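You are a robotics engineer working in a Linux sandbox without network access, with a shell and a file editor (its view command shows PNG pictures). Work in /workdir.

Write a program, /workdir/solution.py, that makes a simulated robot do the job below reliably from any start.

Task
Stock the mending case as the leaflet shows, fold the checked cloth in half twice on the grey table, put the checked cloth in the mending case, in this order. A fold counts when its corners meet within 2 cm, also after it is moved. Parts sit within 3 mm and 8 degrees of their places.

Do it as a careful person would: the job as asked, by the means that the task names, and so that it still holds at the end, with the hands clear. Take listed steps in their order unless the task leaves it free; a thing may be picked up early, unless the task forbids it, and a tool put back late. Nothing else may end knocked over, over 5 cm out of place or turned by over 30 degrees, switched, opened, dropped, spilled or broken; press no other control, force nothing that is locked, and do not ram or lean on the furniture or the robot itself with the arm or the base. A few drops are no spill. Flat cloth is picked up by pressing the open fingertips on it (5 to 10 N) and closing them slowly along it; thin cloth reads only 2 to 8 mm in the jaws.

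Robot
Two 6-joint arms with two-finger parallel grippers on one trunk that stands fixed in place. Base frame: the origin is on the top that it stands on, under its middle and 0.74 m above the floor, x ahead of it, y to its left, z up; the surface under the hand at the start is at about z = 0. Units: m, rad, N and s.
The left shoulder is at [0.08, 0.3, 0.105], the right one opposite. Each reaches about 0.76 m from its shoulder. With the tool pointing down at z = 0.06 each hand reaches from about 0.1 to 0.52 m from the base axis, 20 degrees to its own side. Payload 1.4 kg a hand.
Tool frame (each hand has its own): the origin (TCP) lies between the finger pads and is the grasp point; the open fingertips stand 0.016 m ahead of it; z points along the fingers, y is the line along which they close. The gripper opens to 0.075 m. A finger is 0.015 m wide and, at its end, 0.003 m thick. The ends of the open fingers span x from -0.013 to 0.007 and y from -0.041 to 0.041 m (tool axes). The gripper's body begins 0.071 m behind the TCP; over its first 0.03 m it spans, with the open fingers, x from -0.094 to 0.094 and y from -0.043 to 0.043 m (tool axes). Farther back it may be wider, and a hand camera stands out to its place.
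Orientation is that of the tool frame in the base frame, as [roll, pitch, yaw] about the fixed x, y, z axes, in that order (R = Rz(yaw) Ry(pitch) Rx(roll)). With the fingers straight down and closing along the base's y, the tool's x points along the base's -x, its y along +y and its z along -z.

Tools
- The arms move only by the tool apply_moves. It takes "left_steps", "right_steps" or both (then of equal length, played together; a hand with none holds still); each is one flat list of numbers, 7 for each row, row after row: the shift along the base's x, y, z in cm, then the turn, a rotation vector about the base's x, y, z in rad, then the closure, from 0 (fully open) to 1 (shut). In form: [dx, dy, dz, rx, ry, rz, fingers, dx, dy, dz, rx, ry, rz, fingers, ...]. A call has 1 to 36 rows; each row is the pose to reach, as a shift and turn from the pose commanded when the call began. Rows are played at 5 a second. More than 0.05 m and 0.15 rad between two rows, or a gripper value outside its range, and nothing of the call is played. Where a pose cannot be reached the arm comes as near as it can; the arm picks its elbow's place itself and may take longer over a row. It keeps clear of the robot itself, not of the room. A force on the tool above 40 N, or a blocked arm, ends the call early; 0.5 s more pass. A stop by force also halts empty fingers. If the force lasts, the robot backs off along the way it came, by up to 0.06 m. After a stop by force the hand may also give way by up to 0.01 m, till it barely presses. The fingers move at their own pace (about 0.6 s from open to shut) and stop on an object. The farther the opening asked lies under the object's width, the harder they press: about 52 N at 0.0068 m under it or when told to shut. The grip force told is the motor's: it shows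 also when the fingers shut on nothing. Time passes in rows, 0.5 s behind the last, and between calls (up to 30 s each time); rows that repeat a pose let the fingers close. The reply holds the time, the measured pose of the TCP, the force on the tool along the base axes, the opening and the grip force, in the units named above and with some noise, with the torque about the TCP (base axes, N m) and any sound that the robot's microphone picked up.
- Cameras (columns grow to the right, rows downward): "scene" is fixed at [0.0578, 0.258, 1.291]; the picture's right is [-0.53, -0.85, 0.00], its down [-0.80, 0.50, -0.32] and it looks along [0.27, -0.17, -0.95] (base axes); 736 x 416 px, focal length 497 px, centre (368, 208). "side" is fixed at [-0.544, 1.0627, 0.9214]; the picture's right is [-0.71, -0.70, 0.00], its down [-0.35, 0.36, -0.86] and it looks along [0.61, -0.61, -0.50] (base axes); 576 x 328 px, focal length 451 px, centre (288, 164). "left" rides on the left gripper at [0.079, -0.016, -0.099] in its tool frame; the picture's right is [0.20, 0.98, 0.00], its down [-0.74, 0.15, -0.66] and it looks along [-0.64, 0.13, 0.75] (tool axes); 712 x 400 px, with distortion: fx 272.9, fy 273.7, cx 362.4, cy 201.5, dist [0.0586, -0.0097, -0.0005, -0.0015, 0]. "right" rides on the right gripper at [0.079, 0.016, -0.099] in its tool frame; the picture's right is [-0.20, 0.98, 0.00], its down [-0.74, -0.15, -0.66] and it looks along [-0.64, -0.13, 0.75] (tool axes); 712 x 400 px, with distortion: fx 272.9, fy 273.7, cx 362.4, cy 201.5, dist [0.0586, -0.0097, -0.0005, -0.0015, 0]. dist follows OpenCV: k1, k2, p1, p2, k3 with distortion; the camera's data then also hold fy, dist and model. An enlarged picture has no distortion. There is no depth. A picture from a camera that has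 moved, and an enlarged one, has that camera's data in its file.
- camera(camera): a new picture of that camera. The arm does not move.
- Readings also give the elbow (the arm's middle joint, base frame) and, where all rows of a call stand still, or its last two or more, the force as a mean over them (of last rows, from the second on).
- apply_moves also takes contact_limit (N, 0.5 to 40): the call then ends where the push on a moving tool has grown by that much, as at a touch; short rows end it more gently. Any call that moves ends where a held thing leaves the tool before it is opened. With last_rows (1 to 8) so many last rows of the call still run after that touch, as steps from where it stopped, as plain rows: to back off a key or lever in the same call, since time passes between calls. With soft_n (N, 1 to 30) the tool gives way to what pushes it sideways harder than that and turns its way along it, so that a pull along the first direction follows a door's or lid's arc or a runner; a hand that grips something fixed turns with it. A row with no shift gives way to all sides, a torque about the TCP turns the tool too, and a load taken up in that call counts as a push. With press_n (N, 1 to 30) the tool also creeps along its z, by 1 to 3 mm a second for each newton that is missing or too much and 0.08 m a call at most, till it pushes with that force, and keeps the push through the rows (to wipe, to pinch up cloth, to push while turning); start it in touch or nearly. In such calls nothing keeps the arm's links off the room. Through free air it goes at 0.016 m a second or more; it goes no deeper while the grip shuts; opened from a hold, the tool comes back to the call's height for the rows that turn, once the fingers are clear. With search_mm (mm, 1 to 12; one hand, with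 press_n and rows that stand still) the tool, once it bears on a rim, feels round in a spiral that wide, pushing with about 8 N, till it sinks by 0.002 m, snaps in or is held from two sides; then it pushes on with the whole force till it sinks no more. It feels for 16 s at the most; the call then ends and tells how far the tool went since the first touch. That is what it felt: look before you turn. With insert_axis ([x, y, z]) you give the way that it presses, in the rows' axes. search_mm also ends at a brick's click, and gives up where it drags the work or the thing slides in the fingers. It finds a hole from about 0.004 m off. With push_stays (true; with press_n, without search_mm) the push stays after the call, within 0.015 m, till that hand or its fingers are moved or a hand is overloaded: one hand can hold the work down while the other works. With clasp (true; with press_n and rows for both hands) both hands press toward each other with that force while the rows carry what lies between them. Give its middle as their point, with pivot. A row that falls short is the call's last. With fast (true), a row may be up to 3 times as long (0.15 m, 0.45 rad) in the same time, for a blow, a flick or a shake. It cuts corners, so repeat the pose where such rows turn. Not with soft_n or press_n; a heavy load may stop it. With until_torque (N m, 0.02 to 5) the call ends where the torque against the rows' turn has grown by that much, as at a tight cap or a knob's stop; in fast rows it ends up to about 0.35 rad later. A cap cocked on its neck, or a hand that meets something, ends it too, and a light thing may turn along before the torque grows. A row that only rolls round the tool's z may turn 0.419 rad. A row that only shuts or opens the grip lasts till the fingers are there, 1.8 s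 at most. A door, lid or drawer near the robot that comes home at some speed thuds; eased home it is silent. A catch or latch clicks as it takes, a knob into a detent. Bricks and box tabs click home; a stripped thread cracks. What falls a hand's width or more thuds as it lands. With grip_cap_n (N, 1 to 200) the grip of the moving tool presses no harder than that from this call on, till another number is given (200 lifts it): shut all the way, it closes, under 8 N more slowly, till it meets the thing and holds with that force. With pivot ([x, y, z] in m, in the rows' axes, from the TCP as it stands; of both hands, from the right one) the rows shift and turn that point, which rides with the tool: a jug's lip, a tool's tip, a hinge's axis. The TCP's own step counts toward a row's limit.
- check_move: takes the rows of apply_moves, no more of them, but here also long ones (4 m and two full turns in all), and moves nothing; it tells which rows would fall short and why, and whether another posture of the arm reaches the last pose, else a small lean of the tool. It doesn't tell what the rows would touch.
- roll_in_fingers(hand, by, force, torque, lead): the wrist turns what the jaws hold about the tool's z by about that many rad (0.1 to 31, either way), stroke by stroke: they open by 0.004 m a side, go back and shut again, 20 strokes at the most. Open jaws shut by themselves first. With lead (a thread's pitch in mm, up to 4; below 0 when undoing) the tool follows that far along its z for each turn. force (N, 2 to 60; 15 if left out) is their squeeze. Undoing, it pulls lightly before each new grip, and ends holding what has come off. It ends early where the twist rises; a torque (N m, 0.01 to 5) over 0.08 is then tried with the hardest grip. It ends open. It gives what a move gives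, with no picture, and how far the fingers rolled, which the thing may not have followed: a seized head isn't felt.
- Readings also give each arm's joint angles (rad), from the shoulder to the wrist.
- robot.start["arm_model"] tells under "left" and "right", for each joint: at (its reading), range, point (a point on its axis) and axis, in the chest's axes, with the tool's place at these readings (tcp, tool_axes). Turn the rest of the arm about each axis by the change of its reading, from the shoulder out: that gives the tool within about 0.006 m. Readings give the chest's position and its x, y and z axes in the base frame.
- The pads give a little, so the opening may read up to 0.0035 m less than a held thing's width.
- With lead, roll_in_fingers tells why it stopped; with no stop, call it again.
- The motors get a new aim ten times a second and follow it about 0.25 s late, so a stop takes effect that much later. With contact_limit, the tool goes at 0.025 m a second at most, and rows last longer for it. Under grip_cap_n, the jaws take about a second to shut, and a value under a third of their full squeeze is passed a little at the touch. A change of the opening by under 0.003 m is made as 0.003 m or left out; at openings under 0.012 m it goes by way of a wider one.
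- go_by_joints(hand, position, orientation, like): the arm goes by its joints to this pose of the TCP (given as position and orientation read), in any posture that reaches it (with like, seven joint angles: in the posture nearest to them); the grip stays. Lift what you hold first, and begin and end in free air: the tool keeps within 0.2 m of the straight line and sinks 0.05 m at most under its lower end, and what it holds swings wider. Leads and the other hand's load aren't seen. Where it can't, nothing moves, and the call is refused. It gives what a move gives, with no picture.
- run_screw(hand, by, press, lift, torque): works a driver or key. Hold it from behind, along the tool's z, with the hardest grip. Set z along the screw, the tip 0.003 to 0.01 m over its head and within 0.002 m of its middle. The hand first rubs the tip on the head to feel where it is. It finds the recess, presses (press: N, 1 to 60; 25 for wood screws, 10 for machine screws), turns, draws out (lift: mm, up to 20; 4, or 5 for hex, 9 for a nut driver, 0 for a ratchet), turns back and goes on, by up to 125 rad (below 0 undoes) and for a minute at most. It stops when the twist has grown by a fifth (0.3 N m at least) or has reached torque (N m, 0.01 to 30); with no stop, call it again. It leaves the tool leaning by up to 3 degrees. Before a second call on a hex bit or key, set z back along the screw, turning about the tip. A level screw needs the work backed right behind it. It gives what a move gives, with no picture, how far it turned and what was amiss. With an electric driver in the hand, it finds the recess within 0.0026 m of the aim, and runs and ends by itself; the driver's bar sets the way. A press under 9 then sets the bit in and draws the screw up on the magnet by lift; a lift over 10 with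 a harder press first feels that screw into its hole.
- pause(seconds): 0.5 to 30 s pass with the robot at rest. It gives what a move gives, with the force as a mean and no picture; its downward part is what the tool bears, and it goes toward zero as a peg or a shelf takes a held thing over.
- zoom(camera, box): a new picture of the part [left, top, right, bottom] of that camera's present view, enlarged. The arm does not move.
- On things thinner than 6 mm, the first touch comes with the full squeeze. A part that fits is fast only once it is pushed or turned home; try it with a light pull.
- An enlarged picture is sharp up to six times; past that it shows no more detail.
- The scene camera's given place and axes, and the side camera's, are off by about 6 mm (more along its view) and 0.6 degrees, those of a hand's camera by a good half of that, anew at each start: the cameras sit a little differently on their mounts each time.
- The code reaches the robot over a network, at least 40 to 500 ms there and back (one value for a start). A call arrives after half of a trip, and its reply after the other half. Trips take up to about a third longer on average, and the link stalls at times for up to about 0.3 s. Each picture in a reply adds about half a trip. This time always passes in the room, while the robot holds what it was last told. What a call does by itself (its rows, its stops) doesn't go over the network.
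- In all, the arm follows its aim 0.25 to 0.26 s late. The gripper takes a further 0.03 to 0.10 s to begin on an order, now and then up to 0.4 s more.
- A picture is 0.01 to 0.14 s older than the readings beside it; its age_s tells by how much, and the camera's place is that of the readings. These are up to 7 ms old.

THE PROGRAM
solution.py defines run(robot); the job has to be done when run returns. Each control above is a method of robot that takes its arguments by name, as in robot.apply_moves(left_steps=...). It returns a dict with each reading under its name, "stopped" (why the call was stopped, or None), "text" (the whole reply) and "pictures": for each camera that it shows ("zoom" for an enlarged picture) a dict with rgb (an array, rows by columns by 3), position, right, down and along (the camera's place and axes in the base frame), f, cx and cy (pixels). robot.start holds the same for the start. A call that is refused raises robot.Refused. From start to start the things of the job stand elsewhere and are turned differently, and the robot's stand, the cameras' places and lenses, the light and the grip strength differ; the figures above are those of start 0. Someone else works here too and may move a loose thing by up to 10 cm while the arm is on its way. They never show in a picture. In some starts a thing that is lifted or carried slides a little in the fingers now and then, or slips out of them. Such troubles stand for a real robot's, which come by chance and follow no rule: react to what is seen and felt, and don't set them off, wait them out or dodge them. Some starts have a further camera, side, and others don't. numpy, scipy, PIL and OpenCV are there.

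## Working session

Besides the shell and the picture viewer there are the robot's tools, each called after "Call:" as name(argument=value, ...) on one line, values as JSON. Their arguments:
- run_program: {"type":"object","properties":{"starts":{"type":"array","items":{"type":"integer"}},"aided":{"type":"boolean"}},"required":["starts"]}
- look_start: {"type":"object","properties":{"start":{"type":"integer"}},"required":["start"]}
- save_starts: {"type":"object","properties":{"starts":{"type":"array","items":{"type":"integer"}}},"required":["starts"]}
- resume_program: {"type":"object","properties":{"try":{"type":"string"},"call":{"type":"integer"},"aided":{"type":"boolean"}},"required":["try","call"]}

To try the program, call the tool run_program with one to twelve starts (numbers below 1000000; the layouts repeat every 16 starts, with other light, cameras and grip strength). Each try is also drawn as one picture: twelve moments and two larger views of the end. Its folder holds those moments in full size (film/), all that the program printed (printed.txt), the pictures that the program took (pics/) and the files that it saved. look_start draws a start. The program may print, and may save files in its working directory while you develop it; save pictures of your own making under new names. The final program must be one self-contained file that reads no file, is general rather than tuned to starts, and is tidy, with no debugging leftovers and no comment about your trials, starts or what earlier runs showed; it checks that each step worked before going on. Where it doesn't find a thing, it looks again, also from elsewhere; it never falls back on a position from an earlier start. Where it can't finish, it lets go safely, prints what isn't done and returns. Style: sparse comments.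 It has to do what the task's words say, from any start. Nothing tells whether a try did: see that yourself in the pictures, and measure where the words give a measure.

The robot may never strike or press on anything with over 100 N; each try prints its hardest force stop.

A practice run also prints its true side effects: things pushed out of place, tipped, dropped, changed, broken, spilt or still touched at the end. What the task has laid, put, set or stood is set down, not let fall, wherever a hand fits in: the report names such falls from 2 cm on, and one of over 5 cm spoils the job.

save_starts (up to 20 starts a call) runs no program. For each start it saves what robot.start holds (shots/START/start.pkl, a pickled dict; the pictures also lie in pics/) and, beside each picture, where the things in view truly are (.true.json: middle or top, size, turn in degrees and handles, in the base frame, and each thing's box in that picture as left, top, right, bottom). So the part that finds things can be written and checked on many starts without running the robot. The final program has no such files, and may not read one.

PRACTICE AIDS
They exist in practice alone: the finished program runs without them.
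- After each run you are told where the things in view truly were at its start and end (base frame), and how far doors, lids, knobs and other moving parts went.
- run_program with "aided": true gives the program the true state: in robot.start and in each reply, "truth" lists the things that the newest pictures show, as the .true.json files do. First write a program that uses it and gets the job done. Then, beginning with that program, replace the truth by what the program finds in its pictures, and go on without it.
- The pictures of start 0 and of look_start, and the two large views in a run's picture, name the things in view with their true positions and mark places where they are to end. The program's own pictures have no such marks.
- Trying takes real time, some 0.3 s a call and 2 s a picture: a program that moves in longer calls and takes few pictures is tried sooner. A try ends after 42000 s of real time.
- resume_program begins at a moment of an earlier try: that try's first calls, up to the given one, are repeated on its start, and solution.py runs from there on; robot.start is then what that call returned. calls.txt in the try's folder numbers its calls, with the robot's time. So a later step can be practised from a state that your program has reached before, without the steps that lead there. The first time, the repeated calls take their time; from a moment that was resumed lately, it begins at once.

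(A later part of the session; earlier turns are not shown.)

```bash
cd /workdir && for s in 13 29 45 61 77 93 125 157; do echo == $s; grep -E "TROUBLE" runs/173_start$s/log.txt | head -2| cut -c1-200;  sed -n '1,/STATE fold1/p' runs/173_start$s/log.txt | grep -E "now (shut|down|flat)|held" | cut -c1-120 | head -5; done; python3 f15.py "17[13]"; for s in 29 45; do grep -E "now (flat|pressed|shut)" runs/173_start$s/log.txt | cut -c1-22 | tr '\n' ' '; done
```

```text
== 13
49 83s  now shut 166,248,2 166,-86,1 483,-83,2 476,224,15 | 455,194,-2 463,-45,1
64 104s  held l3:31,7,-8 r2:42,-14,10 gaps 2.8 2.0
69 108s  held l3:32,8,-8 r2:38,-19,9 gaps 2.8 2.0
74 116s  now down 437,289,1 438,-45,2 430,-43,10 425,271,29 | 413,236,10 411,-5,10
89 133s  now flat 438,289,1 438,-44,2 444,-45,1 443,274,3 | 420,239,3 418,-10,7
== 29
45 72s  now shut 156,252,2 166,-81,1 483,-71,2 476,242,7 | 459,206,-4 463,-35,1
60 93s  held l3:36,10,0 r2:40,-11,7 gaps 2.6 2.7
65 96s  held l3:36,10,-0 r2:39,-15,6 gaps 2.6 2.7
70 105s  now down 457,288,1 428,-44,1 422,-41,12 446,272,20 | 428,239,9 406,-3,10
85 121s  now flat 458,288,1 430,-43,1 434,-47,1 465,270,1 | 435,240,1 413,-9,6
== 45
49 79s  now shut 157,244,2 160,-90,1 486,-84,1 485,227,1 | 458,171,-2 461,-33,0
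64 100s  held l3:38,40,20 r2:49,-25,3 gaps 2.6 2.7
69 103s  held l3:50,26,24 r2:44,-30,3 gaps 2.6 2.7
74 112s  now down 449,281,1 444,-52,1 446,-44,12 454,263,1 | 430,209,8 420,5,11
89 128s  now flat 449,281,1 444,-52,1 451,-55,2 454,266,3 | 439,210,4 428,3,7
== 61
38 62s  TROUBLE a corner of the cloth is not where it should be [('persist', 2486), ('fold_twice', 2382), ('fold', 2374), ('make', 2108), ('take_up', 2027), ('pinch', 2053), ('see_corners', 2002)]
59 95s  TROUBLE a corner of the cloth is not where it should be [('persist', 2486), ('fold_twice', 2382), ('fold', 2374), ('make', 2108), ('take_up', 2027), ('pinch', 2053), ('see_corners', 2002)]
== 77
46 74s  now shut 159,254,2 164,-80,1 487,-72,1 486,235,1 | 458,180,-1 462,-23,-1
61 93s  held l3:42,37,19 r2:48,-24,2 gaps 2.6 2.6
66 96s  held l3:52,24,21 r2:43,-28,2 gaps 2.6 2.6
71 104s  now down 441,289,1 442,-43,1 398,-39,11 453,270,1 | 423,220,12 410,16,12
86 118s  now flat 441,290,1 442,-43,1 428,-38,4 455,285,1 | 427,222,4 417,11,5
== 93
59 94s  TROUBLE the right arm fell short [('persist', 2486), ('fold_twice', 2382), ('fold', 2374), ('make', 2114), ('go', 1994), ('carry', 1332), ('play', 1323)]
73 119s  TROUBLE the cloth does not lie flat and square [('persist', 2486), ('fold_twice', 2381)]
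51 80s  now shut 159,252,2 173,-82,1 504,-58,1 491,239,1 | 461,160,-3 477,9,4
== 125
56 88s  TROUBLE stopped in row 7 (left hand): the arm was blocked (hand on the other arm); the commanded pose is now the measured one [('persist', 2486), ('fold_twice', 2382), ('fold', 2374), ('make',
71 113s  TROUBLE the cloth does not lie flat and square [('persist', 2486), ('fold_twice', 2381)]
48 75s  now shut 163,251,2 181,-82,1 506,-52,1 495,239,1 | 462,153,-2 474,9,2
== 157
35 60s  TROUBLE a corner of the cloth is not where it should be [('persist', 2486), ('fold_twice', 2382), ('fold', 2374), ('make', 2108), ('take_up', 2027), ('pinch', 2053), ('see_corners', 2002)]
68 110s  TROUBLE stopped in row 11 (right hand): the held thing left the tool; the commanded pose is now the measured one [('persist', 2486), ('fold_twice', 2382), ('fold', 2374), ('make', 2108), ('ta
65 106s  now shut 159,254,2 152,-79,1 482,-85,1 491,229,1 | 459,141,-1 475,-3,2
68 110s  move l 11  [459.  142.9  23.4] F [0.1, -1.0, 0.7] gap 0.0029 7.5 stopped in row 11 (right hand): the held thing
68 110s  move r 11  [474.1  -9.6  26.7] F [0.9, -0.1, -0.1] gap 0.0 39.7 stopped in row 11 (right hand): the held thing 
68 110s  TROUBLE stopped in row 11 (right hand): the held thing left the tool; the commanded pose is now the measured on
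122 197s  now shut 162,252,2 165,-81,1 495,-71,1 493,235,1 | 462,143,-1 476,3,2
171/2   n4 c3-c0 -17,-4,-9  from shut tip c0 20,-36  c3 3,-40   shut 4,-23,16   5,-37,6    gap 2.2,2.2 s 14,14 tip 20 > 6,-12,15 12,-3,10 M22
173/29  n2 c3-c0 -16,-11,0  from shut tip c0 29,-34  c3 13,-45  shut 7,-18,10   15,-32,11  gap 2.3,2.3 s 15,30 tip 26 > 4,-3,10 -8,-11,4 M18
171/93  n2 c3-c0 -11,-2,2   from shut tip c0 27,-31  c3 16,-33  shut 10,-23,10  15,-31,12  gap 2.3,2.1 s 14,27 tip 20 > 4,10,10 -4,2,14 M16
171/125 n2 c3-c0 -12,4,5    from shut tip c0 30,-32  c3 18,-28  shut 5,-16,11   12,-28,17  gap 3.0,3.0 s 16,27 tip 18 > 0,1,12 -5,0,12 M14
171/13  n2 c3-c0 -11,3,2    from shut tip c0 29,-32  c3 18,-29  shut 5,-11,9    10,-28,17  gap 2.4,2.8 s 12,27 tip 22 > -2,12,6 -4,1,10 M15
171/157 n2 c3-c0 -13,1,2    from shut tip c0 31,-31  c3 18,-30  shut 9,-22,10   8,-22,22   gap 2.6,3.5 s 19,28 tip 20 > -4,0,10 -6,-2,9 M13
171/45  n2 c3-c0 -14,-1,2   from shut tip c0 32,-33  c3 18,-34  shut 8,-21,15   12,-23,4   gap 2.9,2.9 s 20,15 tip 14 > 2,-2,19 -6,6,10 M21
171/29  n2 c3-c0 -15,-2,1   from shut tip c0 34,-33  c3 19,-35  shut 5,-21,11   6,-26,-1   gap 2.9,3.1 s 19,19 tip 17 > -4,6,6 0,0,8 M12
171/6   n2 c3-c0 -15,-3,0   from shut tip c0 34,-32  c3 19,-35  shut 7,-23,9    5,-30,14   gap 2.7,3.2 s 19,25 tip 17 > -18,4,4 -8,-6,10 M25
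171/61  n2 c3-c0 -12,-1,2   from shut tip c0 31,-29  c3 19,-30  shut 5,-10,10   6,-21,12   gap 3.0,2.4 s 12,27 tip 14 > 0,2,10 -8,4,8 M14
171/9   n2 c3-c0 -10,-2,1   from shut tip c0 29,-34  c3 19,-36  shut 4,-15,11   10,-30,16  gap 2.4,2.0 s 16,31 tip 20 > -2,4,12 -4,-1,12 M14
173/13  n2 c3-c0 -14,-6,2   from shut tip c0 33,-34  c3 19,-40  shut 1,-32,-3   17,-30,-3  gap 2.8,3.0 s 6,26 tip 15 > -8,12,9 2,-7,10 M21
171/0   n2 c3-c0 -12,4,2    from shut tip c0 32,-30  c3 20,-26  shut 6,-16,10   4,-22,12   gap 3.4,3.1 s 16,19 tip 24 > -10,5,6 -10,4,2 M16
171/77  n2 c3-c0 -12,0,2    from shut tip c0 32,-32  c3 20,-32  shut 6,-25,2    10,-28,20  gap 3.8,2.6 s 16,29 tip 18 > 14,2,12 -1,-1,10 M20
173/45  n2 c3-c0 -10,-5,2   from shut tip c0 31,-31  c3 21,-36  shut 5,-12,11   11,-28,20  gap 2.9,2.6 s 13,28 tip 18 > -6,2,5 -8,-4,3 M13
173/77  n2 c3-c0 0,-13,0    from shut tip c0 33,-15  c3 33,-28  shut 3,-8,-1    13,-19,1   gap 2.9,3.2 s 2,11 tip 14 > -16,23,12 -21,5,9 M32
39 66s  now pressed 13 45 72s  now shut 156,2 85 121s  now flat 458, 126 196s  now pressed  132 202s  now shut 444 43 74s  now pressed 13 49 79s  now shut 157,2 89 128s  now flat 449, 130 201s  now pressed  136 207s  now shut 440 
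```

```bash
cd /workdir && ls && cat x/full.py && wc -l src/*.py && python3 build.py x/full.py && wc solution.py
```

```text
build.py
bx.py
cg
cg2
cl.py
cs
devlib.py
dims.py
e.py
ed.py
el.py
f10.py
f11.py
f12.py
f13.py
f14.py
f15.py
f16.py
f17.py
f2.py
f3.py
f4.py
f5.py
f6.py
f7.py
f8.py
f9.py
g1
h1
lc
lf
lg
ln
lp.py
ls2
mkvar.py
mock.py
mont.py
nw
old
ov.py
p2.py
pics
plot.py
pm.py
rb.py
rigs
runs
shots
sm.py
solution.py
src
start0
sv.py
t.py
t1.py
t10.py
t11.py
t12.py
t13.py
t14.py
t15.py
t16.py
t17.py
t18.py
t19.py
t2.py
t20.py
t21.py
t22.py
t23.py
t24.py
t25.py
t26.py
t27.py
t28.py
t29.py
t3.py
t30.py
t31.py
t32.py
t33.py
t34.py
t4.py
t40.py
t41.py
t42.py
t43.py
t44.py
t45.py
t46.py
t5.py
t6.py
t60.py
t61.py
t62.py
t63.py
t64.py
t65.py
t66.py
t67.py
t68.py
t69.py
t7.py
t70.py
t71.py
t72.py
t73.py
t74.py
t75.py
t76.py
t77.py
t78.py
t79.py
t8.py
t80.py
t81.py
t82.py
t83.py
t84.py
t85.py
t86.py
t87.py
t88.py
t89.py
t9.py
t90.py
t91.py
t92.py
t93.py
t94.py
t95.py
t96.py
t97.py
t98.py
t99.py
tt.py
v
vv.py
wv.py
wv2.py
wv3.py
wz.py
x
T.update(now=1)
   203 src/1_geometry.py
   298 src/2_vision.py
   146 src/3_room.py
   294 src/4_parts.py
   508 src/5_robot.py
   406 src/6_stock.py
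   636 src/7_cloth.py
    22 src/8_run.py
   108 src/dev_hooks.py
  2621 total
2623 lines
  2623  15071 131154 solution.py
```

Call:
run_program(starts=[322,324,326,417,420,451,468,482,486,15,409,411], aided=true)

```text
start 322: the program ran to its end; ended at 77 s after 31 calls; force stops 0; side effects: none; picture: runs/174_start322/film.png
truly, at the start (base frame, m): cotton spool middle [0.306, -0.59, 0.017], turned 42.0 degrees; cotton spool middle [0.118, -0.582, 0.017], turned -128.0 degrees; cotton spool middle [0.396, -0.587, 0.017], turned -150.0 degrees; cotton spool middle [-0.015, -0.398, 0.017], turned 23.0 degrees; cotton spool middle [0.114, -0.524, 0.017], turned 66.0 degrees; pin pot middle [0.403, -0.642, 0.013], turned 72.0 degrees; thimble middle [0.24, -0.616, 0.011], turned 137.0 degrees; needle tube middle [0.537, -0.478, 0.031], turned -17.0 degrees; tape measure middle [0.127, -0.659, 0.008], turned 171.0 degrees; checked cloth middle [0.277, -0.04, 0.001], its own corners [[0.059, 0.07, 0.002], [0.166, -0.246, 0.001], [0.483, -0.146, 0.001], [0.377, 0.17, 0.001]], 100% lying open; grey table top [0.298, -0.17, 0.0], turned -90.0 degrees; mending case top [0.391, -0.392, 0.005], turned -90.0 degrees; mending case middle [0.348, -0.392, 0.017], turned -90.0 degrees; mending kit leaflet middle [0.613, -0.023, 0.143], turned -88.0 degrees
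truly, at the end (base frame, m): cotton spool middle [0.306, -0.59, 0.017], turned 42.0 degrees; cotton spool middle [0.118, -0.582, 0.017], turned -128.0 degrees; cotton spool middle [0.396, -0.587, 0.017], turned -150.0 degrees; cotton spool middle [-0.015, -0.398, 0.017], turned 23.0 degrees; cotton spool middle [0.114, -0.524, 0.017], turned 66.0 degrees; pin pot middle [0.403, -0.642, 0.013], turned 72.0 degrees; thimble middle [0.24, -0.616, 0.011], turned 137.0 degrees; needle tube middle [0.537, -0.478, 0.031], turned -17.0 degrees; tape measure middle [0.127, -0.659, 0.008], turned 171.0 degrees; checked cloth middle [0.277, -0.04, 0.001], its own corners [[0.059, 0.07, 0.002], [0.166, -0.246, 0.001], [0.483, -0.146, 0.001], [0.377, 0.17, 0.001]], 100% lying open; grey table top [0.298, -0.17, 0.0], turned -90.0 degrees; mending case top [0.391, -0.392, 0.005], turned -90.0 degrees; mending kit leaflet middle [0.613, -0.023, 0.143], turned -88.0 degrees
Not done: stock the case, fold the cloth twice, put the cloth in the case (the left arm cannot get there)

start 324: the program ran to its end; ended at 1144 s after 655 calls; force stops 0; side effects: none; picture: runs/174_start324/film.png
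truly, at the start (base frame, m): cotton spool middle [0.238, -0.55, 0.017], turned -22.0 degrees; cotton spool middle [0.297, -0.564, 0.017], turned -26.0 degrees; cotton spool middle [0.179, -0.671, 0.017], turned -90.0 degrees; cotton spool middle [0.074, -0.525, 0.017], turned -172.0 degrees; cotton spool middle [0.421, -0.557, 0.017], turned 168.0 degrees; pin pot middle [0.36, -0.617, 0.013], turned -133.0 degrees; thimble middle [0.366, -0.712, 0.011], turned -142.0 degrees; needle tube middle [0.007, -0.447, 0.031], turned -57.0 degrees; tape measure middle [0.113, -0.59, 0.008], turned 7.0 degrees; checked cloth middle [0.284, -0.082, 0.001], its own corners [[0.092, 0.068, 0.002], [0.136, -0.263, 0.001], [0.466, -0.226, 0.001], [0.423, 0.105, 0.001]], 100% lying open; grey table top [0.298, -0.17, 0.0], turned -90.0 degrees; mending case top [0.391, -0.392, 0.005], turned -90.0 degrees; mending case middle [0.348, -0.392, 0.017], turned -90.0 degrees; mending kit leaflet middle [0.611, -0.083, 0.143], turned -89.0 degrees
truly, at the end (base frame, m): cotton spool middle [0.211, -0.302, 0.028], turned 109.0 degrees; cotton spool middle [0.211, -0.347, 0.028], turned 90.0 degrees; cotton spool middle [0.211, -0.392, 0.028], turned -64.0 degrees; cotton spool middle [0.212, -0.437, 0.028], turned -90.0 degrees; cotton spool middle [0.211, -0.482, 0.028], turned -178.0 degrees; pin pot middle [0.252, -0.407, 0.018], turned -87.0 degrees; thimble middle [0.254, -0.302, 0.022], turned -113.0 degrees; needle tube middle [0.253, -0.35, 0.036], turned 57.0 degrees; tape measure middle [0.253, -0.476, 0.013], turned 83.0 degrees; checked cloth middle [0.409, -0.399, 0.01], its own corners [[0.341, -0.317, 0.018], [0.34, -0.312, 0.006], [0.343, -0.303, 0.007], [0.338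, -0.311, 0.017]], 28% lying open; grey table top [0.298, -0.17, 0.0], turned -90.0 degrees; mending case top [0.391, -0.392, 0.005], turned -90.0 degrees; mending kit leaflet middle [0.611, -0.083, 0.143], turned -89.0 degrees
Done.

start 326: the program ran to its end; ended at 13 s after 10 calls; force stops 0; side effects: none; picture: runs/174_start326/film.png
truly, at the start (base frame, m): cotton spool middle [0.381, -0.362, 0.017], turned -148.0 degrees; cotton spool middle [0.199, -0.219, 0.017], turned 176.0 degrees; cotton spool middle [0.358, -0.48, 0.017], turned -150.0 degrees; cotton spool middle [0.137, -0.377, 0.017], turned 28.0 degrees; cotton spool middle [0.444, -0.449, 0.017], turned 179.0 degrees; pin pot middle [0.237, -0.303, 0.013], turned 19.0 degrees; thimble middle [0.129, -0.243, 0.011], turned -41.0 degrees; needle tube middle [0.496, -0.3, 0.031], turned -67.0 degrees; tape measure middle [0.555, -0.318, 0.008], turned -37.0 degrees; checked cloth middle [0.4, 0.235, 0.001], its own corners [[0.222, 0.401, 0.002], [0.237, 0.067, 0.001], [0.569, 0.076, 0.001], [0.554, 0.409, 0.001]], 100% lying open; grey table top [0.348, 0.08, 0.0], turned -90.0 degrees; mending case top [0.441, -0.142, 0.005], turned -90.0 degrees; mending case middle [0.398, -0.142, 0.017], turned -90.0 degrees; mending kit leaflet middle [0.666, 0.253, 0.143], turned -89.0 degrees
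truly, at the end (base frame, m): cotton spool middle [0.381, -0.362, 0.017], turned -148.0 degrees; cotton spool middle [0.199, -0.219, 0.017], turned 176.0 degrees; cotton spool middle [0.358, -0.48, 0.017], turned -150.0 degrees; cotton spool middle [0.137, -0.377, 0.017], turned 28.0 degrees; cotton spool middle [0.444, -0.449, 0.017], turned 179.0 degrees; pin pot middle [0.237, -0.303, 0.013], turned 19.0 degrees; thimble middle [0.129, -0.243, 0.011], turned -41.0 degrees; needle tube middle [0.496, -0.3, 0.031], turned -67.0 degrees; tape measure middle [0.555, -0.318, 0.008], turned -37.0 degrees; checked cloth middle [0.4, 0.235, 0.001], its own corners [[0.222, 0.401, 0.002], [0.237, 0.067, 0.001], [0.569, 0.076, 0.001], [0.554, 0.409, 0.001]], 100% lying open; grey table top [0.348, 0.08, 0.0], turned -90.0 degrees; mending case top [0.441, -0.142, 0.005], turned -90.0 degrees; mending kit leaflet middle [0.666, 0.253, 0.143], turned -89.0 degrees; mending case middle [0.398, -0.142, 0.017], turned -90.0 degrees
Not done: stock the case, fold the cloth twice, put the cloth in the case (the left arm cannot get there)

start 417: the program ran to its end; ended at 19 s after 16 calls; force stops 0; side effects: none; picture: runs/174_start417/film.png
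truly, at the start (base frame, m): cotton spool middle [0.13, -0.549, 0.017], turned 121.0 degrees; cotton spool middle [0.202, -0.575, 0.017], turned -163.0 degrees; cotton spool middle [0.37, -0.457, 0.017], turned -91.0 degrees; cotton spool middle [0.022, -0.419, 0.017], turned 75.0 degrees; cotton spool middle [0.473, -0.537, 0.017], turned 107.0 degrees; pin pot middle [0.28, -0.479, 0.013], turned 41.0 degrees; thimble middle [0.557, -0.437, 0.011], turned 62.0 degrees; needle tube middle [0.431, -0.588, 0.031], turned 64.0 degrees; tape measure middle [0.617, -0.387, 0.008], turned 70.0 degrees; checked cloth middle [0.334, 0.078, 0.001], its own corners [[0.124, 0.201, 0.002], [0.21, -0.121, 0.001], [0.533, -0.041, 0.001], [0.446, 0.281, 0.001]], 100% lying open; grey table top [0.298, -0.07, 0.0], turned -90.0 degrees; mending case top [0.391, -0.292, 0.005], turned -90.0 degrees; mending case middle [0.348, -0.292, 0.017], turned -90.0 degrees; mending kit leaflet middle [0.614, 0.014, 0.143], turned -91.0 degrees
truly, at the end (base frame, m): cotton spool middle [0.13, -0.549, 0.017], turned 121.0 degrees; cotton spool middle [0.202, -0.575, 0.017], turned -163.0 degrees; cotton spool middle [0.37, -0.457, 0.017], turned -91.0 degrees; cotton spool middle [0.022, -0.419, 0.017], turned 75.0 degrees; cotton spool middle [0.473, -0.537, 0.017], turned 107.0 degrees; pin pot middle [0.28, -0.479, 0.013], turned 41.0 degrees; thimble middle [0.557, -0.437, 0.011], turned 62.0 degrees; needle tube middle [0.431, -0.588, 0.031], turned 64.0 degrees; tape measure middle [0.617, -0.387, 0.008], turned 70.0 degrees; checked cloth middle [0.334, 0.078, 0.001], its own corners [[0.124, 0.201, 0.002], [0.21, -0.121, 0.001], [0.533, -0.041, 0.001], [0.446, 0.281, 0.001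]], 100% lying open; grey table top [0.298, -0.07, 0.0], turned -90.0 degrees; mending case top [0.391, -0.292, 0.005], turned -90.0 degrees; mending kit leaflet middle [0.614, 0.014, 0.143], turned -91.0 degrees
Not done: stock the case, fold the cloth twice, put the cloth in the case (the left arm cannot get there)

start 420: the program ran to its end; ended at 1155 s after 715 calls; force stops 0; side effects: none; picture: runs/174_start420/film.png
truly, at the start (base frame, m): cotton spool middle [0.238, -0.55, 0.017], turned -22.0 degrees; cotton spool middle [0.297, -0.564, 0.017], turned -26.0 degrees; cotton spool middle [0.179, -0.671, 0.017], turned -90.0 degrees; cotton spool middle [0.074, -0.525, 0.017], turned -172.0 degrees; cotton spool middle [0.421, -0.557, 0.017], turned 168.0 degrees; pin pot middle [0.36, -0.617, 0.013], turned -133.0 degrees; thimble middle [0.366, -0.712, 0.011], turned -142.0 degrees; needle tube middle [0.007, -0.447, 0.031], turned -57.0 degrees; tape measure middle [0.113, -0.59, 0.008], turned 7.0 degrees; checked cloth middle [0.284, -0.082, 0.001], its own corners [[0.092, 0.068, 0.002], [0.136, -0.263, 0.001], [0.466, -0.226, 0.001], [0.423, 0.105, 0.001]], 100% lying open; grey table top [0.298, -0.17, 0.0], turned -90.0 degrees; mending case top [0.391, -0.392, 0.005], turned -90.0 degrees; mending case middle [0.348, -0.392, 0.017], turned -90.0 degrees; mending kit leaflet middle [0.611, -0.083, 0.143], turned -89.0 degrees
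truly, at the end (base frame, m): cotton spool middle [0.211, -0.302, 0.028], turned 109.0 degrees; cotton spool middle [0.211, -0.347, 0.028], turned 89.0 degrees; cotton spool middle [0.211, -0.392, 0.028], turned -61.0 degrees; cotton spool middle [0.211, -0.437, 0.028], turned -90.0 degrees; cotton spool middle [0.211, -0.482, 0.028], turned 134.0 degrees; pin pot middle [0.252, -0.408, 0.018], turned -86.0 degrees; thimble middle [0.253, -0.302, 0.022], turned -112.0 degrees; needle tube middle [0.253, -0.35, 0.036], turned 57.0 degrees; tape measure middle [0.252, -0.476, 0.013], turned -71.0 degrees; checked cloth middle [0.399, -0.383, 0.009], its own corners [[0.317, -0.309, 0.017], [0.32, -0.312, 0.006], [0.32, -0.306, 0.008], [0.316, -0.298, 0.017]], 27% lying open; grey table top [0.298, -0.17, 0.0], turned -90.0 degrees; mending case top [0.391, -0.392, 0.005], turned -90.0 degrees; mending kit leaflet middle [0.611, -0.083, 0.143], turned -89.0 degrees
Done.

start 451: the program ran to its end; ended at 25 s after 21 calls; force stops 0; side effects: none; picture: runs/174_start451/film.png
truly, at the start (base frame, m): cotton spool middle [0.429, -0.584, 0.017], turned 102.0 degrees; cotton spool middle [0.557, -0.492, 0.017], turned -61.0 degrees; cotton spool middle [0.473, -0.566, 0.017], turned -85.0 degrees; cotton spool middle [-0.007, -0.446, 0.017], turned 120.0 degrees; cotton spool middle [0.31, -0.71, 0.017], turned 102.0 degrees; pin pot middle [0.603, -0.441, 0.013], turned -161.0 degrees; thimble middle [0.214, -0.69, 0.011], turned 23.0 degrees; needle tube middle [0.584, -0.56, 0.031], turned -131.0 degrees; tape measure middle [0.243, -0.606, 0.008], turned 13.0 degrees; checked cloth middle [0.323, -0.017, 0.001], its own corners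 [[0.105, 0.092, 0.002], [0.213, -0.224, 0.001], [0.529, -0.122, 0.001], [0.421, 0.194, 0.001]], 100% lying open; grey table top [0.298, -0.17, 0.0], turned -90.0 degrees; mending case top [0.391, -0.392, 0.005], turned -90.0 degrees; mending kit leaflet middle [0.614, 0.011, 0.143], turned -91.0 degrees; mending case middle [0.348, -0.392, 0.017], turned -90.0 degrees
truly, at the end (base frame, m): cotton spool middle [0.429, -0.584, 0.017], turned 102.0 degrees; cotton spool middle [0.557, -0.492, 0.017], turned -61.0 degrees; cotton spool middle [0.473, -0.566, 0.017], turned -85.0 degrees; cotton spool middle [-0.007, -0.446, 0.017], turned 120.0 degrees; cotton spool middle [0.31, -0.71, 0.017], turned 102.0 degrees; pin pot middle [0.603, -0.441, 0.013], turned -161.0 degrees; thimble middle [0.214, -0.69, 0.011], turned 23.0 degrees; needle tube middle [0.584, -0.56, 0.031], turned -131.0 degrees; tape measure middle [0.243, -0.606, 0.008], turned 13.0 degrees; checked cloth middle [0.323, -0.017, 0.001], its own corners [[0.105, 0.092, 0.002], [0.213, -0.224, 0.001], [0.529, -0.122, 0.001], [0.421, 0.194, 0.001]], 100% lying open; grey table top [0.298, -0.17, 0.0], turned -90.0 degrees; mending case top [0.391, -0.392, 0.005], turned -90.0 degrees; mending kit leaflet middle [0.614, 0.011, 0.143], turned -91.0 degrees
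Not done: stock the case, fold the cloth twice, put the cloth in the case (the left arm cannot get there)

start 468: the program ran to its end; ended at 16 s after 10 calls; force stops 0; side effects: none; picture: runs/174_start468/film.png
truly, at the start (base frame, m): cotton spool middle [0.238, -0.55, 0.017], turned -22.0 degrees; cotton spool middle [0.297, -0.564, 0.017], turned -26.0 degrees; cotton spool middle [0.179, -0.671, 0.017], turned -90.0 degrees; cotton spool middle [0.074, -0.525, 0.017], turned -172.0 degrees; cotton spool middle [0.421, -0.557, 0.017], turned 168.0 degrees; pin pot middle [0.36, -0.617, 0.013], turned -133.0 degrees; thimble middle [0.366, -0.712, 0.011], turned -142.0 degrees; needle tube middle [0.007, -0.447, 0.031], turned -57.0 degrees; tape measure middle [0.113, -0.59, 0.008], turned 7.0 degrees; checked cloth middle [0.284, -0.082, 0.001], its own corners [[0.092, 0.068, 0.002], [0.136, -0.263, 0.001], [0.466, -0.226, 0.001], [0.423, 0.105, 0.001]], 100% lying open; grey table top [0.298, -0.17, 0.0], turned -90.0 degrees; mending case top [0.391, -0.392, 0.005], turned -90.0 degrees; mending case middle [0.348, -0.392, 0.017], turned -90.0 degrees; mending kit leaflet middle [0.611, -0.083, 0.143], turned -89.0 degrees
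truly, at the end (base frame, m): cotton spool middle [0.238, -0.55, 0.017], turned -22.0 degrees; cotton spool middle [0.297, -0.564, 0.017], turned -26.0 degrees; cotton spool middle [0.179, -0.671, 0.017], turned -90.0 degrees; cotton spool middle [0.074, -0.525, 0.017], turned -172.0 degrees; cotton spool middle [0.421, -0.557, 0.017], turned 168.0 degrees; pin pot middle [0.36, -0.617, 0.013], turned -133.0 degrees; thimble middle [0.366, -0.712, 0.011], turned -142.0 degrees; needle tube middle [0.007, -0.447, 0.031], turned -57.0 degrees; tape measure middle [0.113, -0.59, 0.008], turned 7.0 degrees; checked cloth middle [0.284, -0.082, 0.001], its own corners [[0.092, 0.068, 0.002], [0.136, -0.263, 0.001], [0.466, -0.226, 0.001], [0.423, 0.105, 0.001]], 100% lying open; grey table top [0.298, -0.17, 0.0], turned -90.0 degrees; mending case top [0.391, -0.392, 0.005], turned -90.0 degrees; mending kit leaflet middle [0.611, -0.083, 0.143], turned -89.0 degrees
Not done: stock the case, fold the cloth twice, put the cloth in the case (the left arm cannot get there)

start 482: the program ran to its end; ended at 15 s after 10 calls; force stops 0; side effects: none; picture: runs/174_start482/film.png
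truly, at the start (base frame, m): cotton spool middle [0.306, -0.59, 0.017], turned 42.0 degrees; cotton spool middle [0.118, -0.582, 0.017], turned -128.0 degrees; cotton spool middle [0.396, -0.587, 0.017], turned -150.0 degrees; cotton spool middle [-0.015, -0.398, 0.017], turned 23.0 degrees; cotton spool middle [0.114, -0.524, 0.017], turned 66.0 degrees; pin pot middle [0.403, -0.642, 0.013], turned 72.0 degrees; thimble middle [0.24, -0.616, 0.011], turned 137.0 degrees; needle tube middle [0.537, -0.478, 0.031], turned -17.0 degrees; tape measure middle [0.127, -0.659, 0.008], turned 171.0 degrees; checked cloth middle [0.277, -0.04, 0.001], its own corners [[0.059, 0.07, 0.002], [0.166, -0.246, 0.001], [0.483, -0.146, 0.001], [0.377, 0.17, 0.001]], 100% lying open; grey table top [0.298, -0.17, 0.0], turned -90.0 degrees; mending case top [0.391, -0.392, 0.005], turned -90.0 degrees; mending case middle [0.348, -0.392, 0.017], turned -90.0 degrees; mending kit leaflet middle [0.613, -0.023, 0.143], turned -88.0 degrees
truly, at the end (base frame, m): cotton spool middle [0.306, -0.59, 0.017], turned 42.0 degrees; cotton spool middle [0.118, -0.582, 0.017], turned -128.0 degrees; cotton spool middle [0.396, -0.587, 0.017], turned -150.0 degrees; cotton spool middle [-0.015, -0.398, 0.017], turned 23.0 degrees; cotton spool middle [0.114, -0.524, 0.017], turned 66.0 degrees; pin pot middle [0.403, -0.642, 0.013], turned 72.0 degrees; thimble middle [0.24, -0.616, 0.011], turned 137.0 degrees; needle tube middle [0.537, -0.478, 0.031], turned -17.0 degrees; tape measure middle [0.127, -0.659, 0.008], turned 171.0 degrees; checked cloth middle [0.277, -0.04, 0.001], its own corners [[0.059, 0.07, 0.002], [0.166, -0.246, 0.001], [0.483, -0.146, 0.001], [0.377,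 0.17, 0.001]], 100% lying open; grey table top [0.298, -0.17, 0.0], turned -90.0 degrees; mending case top [0.391, -0.392, 0.005], turned -90.0 degrees; mending kit leaflet middle [0.613, -0.023, 0.143], turned -88.0 degrees
Not done: stock the case, fold the cloth twice, put the cloth in the case (the left arm cannot get there)

start 486: the program ran to its end; ended at 19 s after 16 calls; force stops 0; side effects: none; picture: runs/174_start486/film.png
truly, at the start (base frame, m): cotton spool middle [0.381, -0.362, 0.017], turned -148.0 degrees; cotton spool middle [0.199, -0.219, 0.017], turned 176.0 degrees; cotton spool middle [0.358, -0.48, 0.017], turned -150.0 degrees; cotton spool middle [0.444, -0.449, 0.017], turned 179.0 degrees; pin pot middle [0.237, -0.303, 0.013], turned 19.0 degrees; thimble middle [0.129, -0.243, 0.011], turned -41.0 degrees; needle tube middle [0.496, -0.3, 0.031], turned -67.0 degrees; tape measure middle [0.555, -0.318, 0.008], turned -37.0 degrees; checked cloth middle [0.4, 0.235, 0.001], its own corners [[0.222, 0.401, 0.002], [0.237, 0.067, 0.001], [0.569, 0.076, 0.001], [0.554, 0.409, 0.001]], 100% lying open; grey table top [0.348, 0.08, 0.0], turned -90.0 degrees; mending case top [0.441, -0.142, 0.005], turned -90.0 degrees; mending case middle [0.398, -0.142, 0.017], turned -90.0 degrees; mending kit leaflet middle [0.666, 0.253, 0.143], turned -89.0 degrees
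truly, at the end (base frame, m): cotton spool middle [0.381, -0.362, 0.017], turned -148.0 degrees; cotton spool middle [0.199, -0.219, 0.017], turned 176.0 degrees; cotton spool middle [0.358, -0.48, 0.017], turned -150.0 degrees; cotton spool middle [0.137, -0.377, 0.017], turned 28.0 degrees; cotton spool middle [0.444, -0.449, 0.017], turned 179.0 degrees; pin pot middle [0.237, -0.303, 0.013], turned 19.0 degrees; thimble middle [0.129, -0.243, 0.011], turned -41.0 degrees; needle tube middle [0.496, -0.3, 0.031], turned -67.0 degrees; tape measure middle [0.555, -0.318, 0.008], turned -37.0 degrees; checked cloth middle [0.4, 0.235, 0.001], its own corners [[0.222, 0.401, 0.002], [0.237, 0.067, 0.001], [0.569, 0.076, 0.001], [0.554, 0.409, 0.001]], 100% lying open; grey table top [0.348, 0.08, 0.0], turned -90.0 degrees; mending case top [0.441, -0.142, 0.005], turned -90.0 degrees; mending kit leaflet middle [0.666, 0.253, 0.143], turned -89.0 degrees
Not done: stock the case, fold the cloth twice, put the cloth in the case (the left arm cannot get there)

start 15: the program ran to its end; ended at 1237 s after 1422 calls; force stops 0; side effects: none; picture: runs/174_start15/film.png
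truly, at the start (base frame, m): cotton spool middle [0.34, -0.462, 0.017], turned 42.0 degrees; cotton spool middle [0.438, -0.356, 0.017], turned 110.0 degrees; cotton spool middle [0.577, -0.315, 0.017], turned -36.0 degrees; cotton spool middle [0.215, -0.371, 0.017], turned 172.0 degrees; cotton spool middle [0.581, -0.475, 0.017], turned 101.0 degrees; pin pot middle [0.191, -0.281, 0.013], turned -2.0 degrees; thimble middle [0.186, -0.18, 0.011], turned -105.0 degrees; needle tube middle [0.269, -0.467, 0.031], turned -115.0 degrees; tape measure middle [0.149, -0.461, 0.008], turned -81.0 degrees; checked cloth middle [0.335, 0.195, 0.001], its own corners [[0.136, 0.335, 0.002], [0.197, 0.007, 0.001], [0.525, 0.061, 0.001], [0.464, 0.389, 0.001]], 100% lying open; grey table top [0.348, 0.08, 0.0], turned -90.0 degrees; mending case top [0.441, -0.142, 0.005], turned -90.0 degrees; mending case middle [0.398, -0.142, 0.017], turned -90.0 degrees; mending kit leaflet middle [0.659, 0.2, 0.143], turned -88.0 degrees
truly, at the end (base frame, m): cotton spool middle [0.261, -0.051, 0.028], turned 146.0 degrees; cotton spool middle [0.261, -0.096, 0.028], turned -174.0 degrees; cotton spool middle [0.261, -0.141, 0.028], turned -23.0 degrees; cotton spool middle [0.261, -0.186, 0.028], turned -139.0 degrees; cotton spool middle [0.261, -0.232, 0.028], turned 111.0 degrees; pin pot middle [0.302, -0.157, 0.018], turned 30.0 degrees; thimble middle [0.303, -0.052, 0.022], turned -150.0 degrees; needle tube middle [0.303, -0.099, 0.036], turned -58.0 degrees; tape measure middle [0.302, -0.225, 0.013], turned -86.0 degrees; checked cloth middle [0.461, -0.136, 0.01], its own corners [[0.393, -0.051, 0.019], [0.387, -0.054, 0.006], [0.391, -0.05, 0.006], [0.394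, -0.045, 0.015]], 27% lying open; grey table top [0.348, 0.08, 0.0], turned -90.0 degrees; mending case top [0.441, -0.142, 0.005], turned -90.0 degrees; mending case middle [0.398, -0.142, 0.017], turned -90.0 degrees
Done.

start 409: the program ran to its end; ended at 21 s after 13 calls; force stops 0; side effects: none; picture: runs/174_start409/film.png
truly, at the start (base frame, m): cotton spool middle [0.367, -0.557, 0.017], turned -92.0 degrees; cotton spool middle [0.422, -0.606, 0.017], turned 103.0 degrees; cotton spool middle [0.454, -0.67, 0.017], turned 170.0 degrees; cotton spool middle [0.14, -0.508, 0.017], turned 2.0 degrees; cotton spool middle [0.188, -0.489, 0.017], turned 12.0 degrees; pin pot middle [0.661, -0.443, 0.013], turned 84.0 degrees; thimble middle [0.395, -0.515, 0.011], turned 91.0 degrees; needle tube middle [0.45, -0.559, 0.031], turned -173.0 degrees; tape measure middle [0.298, -0.525, 0.008], turned -175.0 degrees; checked cloth middle [0.336, 0.042, 0.001], its own corners [[0.105, 0.118, 0.002], [0.256, -0.179, 0.001], [0.555, -0.034, 0.001], [0.404, 0.264, 0.001]], 100% lying open; grey table top [0.348, -0.12, 0.0], turned -90.0 degrees; mending case top [0.441, -0.342, 0.005], turned -90.0 degrees; mending kit leaflet middle [0.66, 0.069, 0.143], turned -92.0 degrees; mending case middle [0.398, -0.342, 0.017], turned -90.0 degrees
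truly, at the end (base frame, m): cotton spool middle [0.367, -0.557, 0.017], turned -92.0 degrees; cotton spool middle [0.422, -0.606, 0.017], turned 103.0 degrees; cotton spool middle [0.454, -0.67, 0.017], turned 170.0 degrees; cotton spool middle [0.14, -0.508, 0.017], turned 2.0 degrees; cotton spool middle [0.188, -0.489, 0.017], turned 12.0 degrees; pin pot middle [0.661, -0.443, 0.013], turned 84.0 degrees; thimble middle [0.395, -0.515, 0.011], turned 91.0 degrees; needle tube middle [0.45, -0.559, 0.031], turned -173.0 degrees; tape measure middle [0.298, -0.525, 0.008], turned -175.0 degrees; checked cloth middle [0.336, 0.042, 0.001], its own corners [[0.105, 0.118, 0.002], [0.256, -0.179, 0.001], [0.555, -0.034, 0.001], [0.404, 0.264, 0.001]], 100% lying open; grey table top [0.348, -0.12, 0.0], turned -90.0 degrees; mending case top [0.441, -0.342, 0.005], turned -90.0 degrees; mending kit leaflet middle [0.66, 0.069, 0.143], turned -92.0 degrees
Not done: stock the case, fold the cloth twice, put the cloth in the case (the left arm cannot get there)

start 411: the program ran to its end; ended at 14 s after 10 calls; force stops 0; side effects: none; picture: runs/174_start411/film.png
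truly, at the start (base frame, m): cotton spool middle [0.531, -0.618, 0.017], turned 7.0 degrees; cotton spool middle [0.054, -0.442, 0.017], turned -139.0 degrees; cotton spool middle [0.25, -0.578, 0.017], turned -179.0 degrees; cotton spool middle [0.106, -0.578, 0.017], turned 72.0 degrees; cotton spool middle [0.043, -0.569, 0.017], turned -162.0 degrees; pin pot middle [0.345, -0.66, 0.013], turned -10.0 degrees; thimble middle [0.105, -0.484, 0.011], turned 62.0 degrees; needle tube middle [0.322, -0.599, 0.031], turned 141.0 degrees; tape measure middle [0.41, -0.603, 0.008], turned 149.0 degrees; checked cloth middle [0.322, -0.073, 0.001], its own corners [[0.147, 0.096, 0.002], [0.156, -0.238, 0.001], [0.489, -0.235, 0.001], [0.479, 0.099, 0.001]], 100% lying open; grey table top [0.298, -0.17, 0.0], turned -90.0 degrees; mending case top [0.391, -0.392, 0.005], turned -90.0 degrees; mending case middle [0.348, -0.392, 0.017], turned -90.0 degrees; mending kit leaflet middle [0.611, -0.036, 0.143], turned -88.0 degrees
truly, at the end (base frame, m): cotton spool middle [0.531, -0.618, 0.017], turned 7.0 degrees; cotton spool middle [0.054, -0.442, 0.017], turned -139.0 degrees; cotton spool middle [0.25, -0.578, 0.017], turned -179.0 degrees; cotton spool middle [0.106, -0.578, 0.017], turned 72.0 degrees; cotton spool middle [0.043, -0.569, 0.017], turned -162.0 degrees; pin pot middle [0.345, -0.66, 0.013], turned -10.0 degrees; thimble middle [0.105, -0.484, 0.011], turned 62.0 degrees; needle tube middle [0.322, -0.599, 0.031], turned 141.0 degrees; tape measure middle [0.41, -0.603, 0.008], turned 149.0 degrees; checked cloth middle [0.322, -0.073, 0.001], its own corners [[0.147, 0.096, 0.002], [0.156, -0.238, 0.001], [0.489, -0.235, 0.001], [0.479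, 0.099, 0.001]], 100% lying open; grey table top [0.298, -0.17, 0.0], turned -90.0 degrees; mending case top [0.391, -0.392, 0.005], turned -90.0 degrees; mending kit leaflet middle [0.611, -0.036, 0.143], turned -88.0 degrees
Not done: stock the case, fold the cloth twice, put the cloth in the case (the left arm cannot get there)
```

```bash
cd /workdir && for s in 326 411 417; do echo == $s; cat runs/174_start$s/printed.txt | cut -c1-220 | head -30; cut -c1-260 runs/174_start$s/calls.txt | head -20; done; cat src/8_run.py
```

```text
== 326
Not done: stock the case, fold the cloth twice, put the cloth in the case (the left arm cannot get there)
1 0.1 s camera
2 0.3 s camera
3 0.5 s camera
4 0.6 s zoom
5 2.3 s check_move
6 6.1 s apply_moves
7 9.9 s apply_moves
8 10.0 s zoom
9 10.5 s zoom
10 13.3 s apply_moves
== 411
Not done: stock the case, fold the cloth twice, put the cloth in the case (the left arm cannot get there)
1 0.1 s camera
2 0.3 s camera
3 0.4 s camera
4 0.6 s zoom
5 2.4 s check_move
6 6.2 s apply_moves
7 10.0 s apply_moves
8 10.1 s zoom
9 10.6 s zoom
10 13.5 s apply_moves
== 417
Not done: stock the case, fold the cloth twice, put the cloth in the case (the left arm cannot get there)
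1 0.1 s camera
2 0.2 s camera
3 0.3 s camera
4 0.4 s zoom
5 1.9 s check_move
6 6.5 s apply_moves
7 10.8 s apply_moves
8 10.9 s zoom
9 11.4 s zoom
10 11.8 s check_move
11 14.6 s apply_moves
12 14.7 s zoom
13 15.2 s zoom
14 15.7 s zoom
15 16.1 s zoom
16 18.9 s apply_moves


# ----------------------------------------------------------------- the job

def run(robot):
    rig = Rig(robot)
    ahead, faults = ['stock the case', 'fold the cloth twice', 'put the cloth in the case'], []
    try:
        learn_room(rig)
        faults += Stocker(rig).stock_all()
        ahead.pop(0)
        folder = Folder(rig)
        save_state(folder, rig, 'stocked')  #D
        for step in (folder.fold_twice, folder.stow):
            folder.persist(step)
            ahead.pop(0)
        if folder.sheet.folds(.025, .85) != 2:
            faults.append('the corners of the folded cloth may not meet within 2 cm')
    except SETBACKS as trouble:
        faults.append(f'{", ".join(ahead)} ({trouble})')
    dev('END', faults)  #D
    print('Not done: ' + '; '.join(faults) if faults else 'Done.')
```

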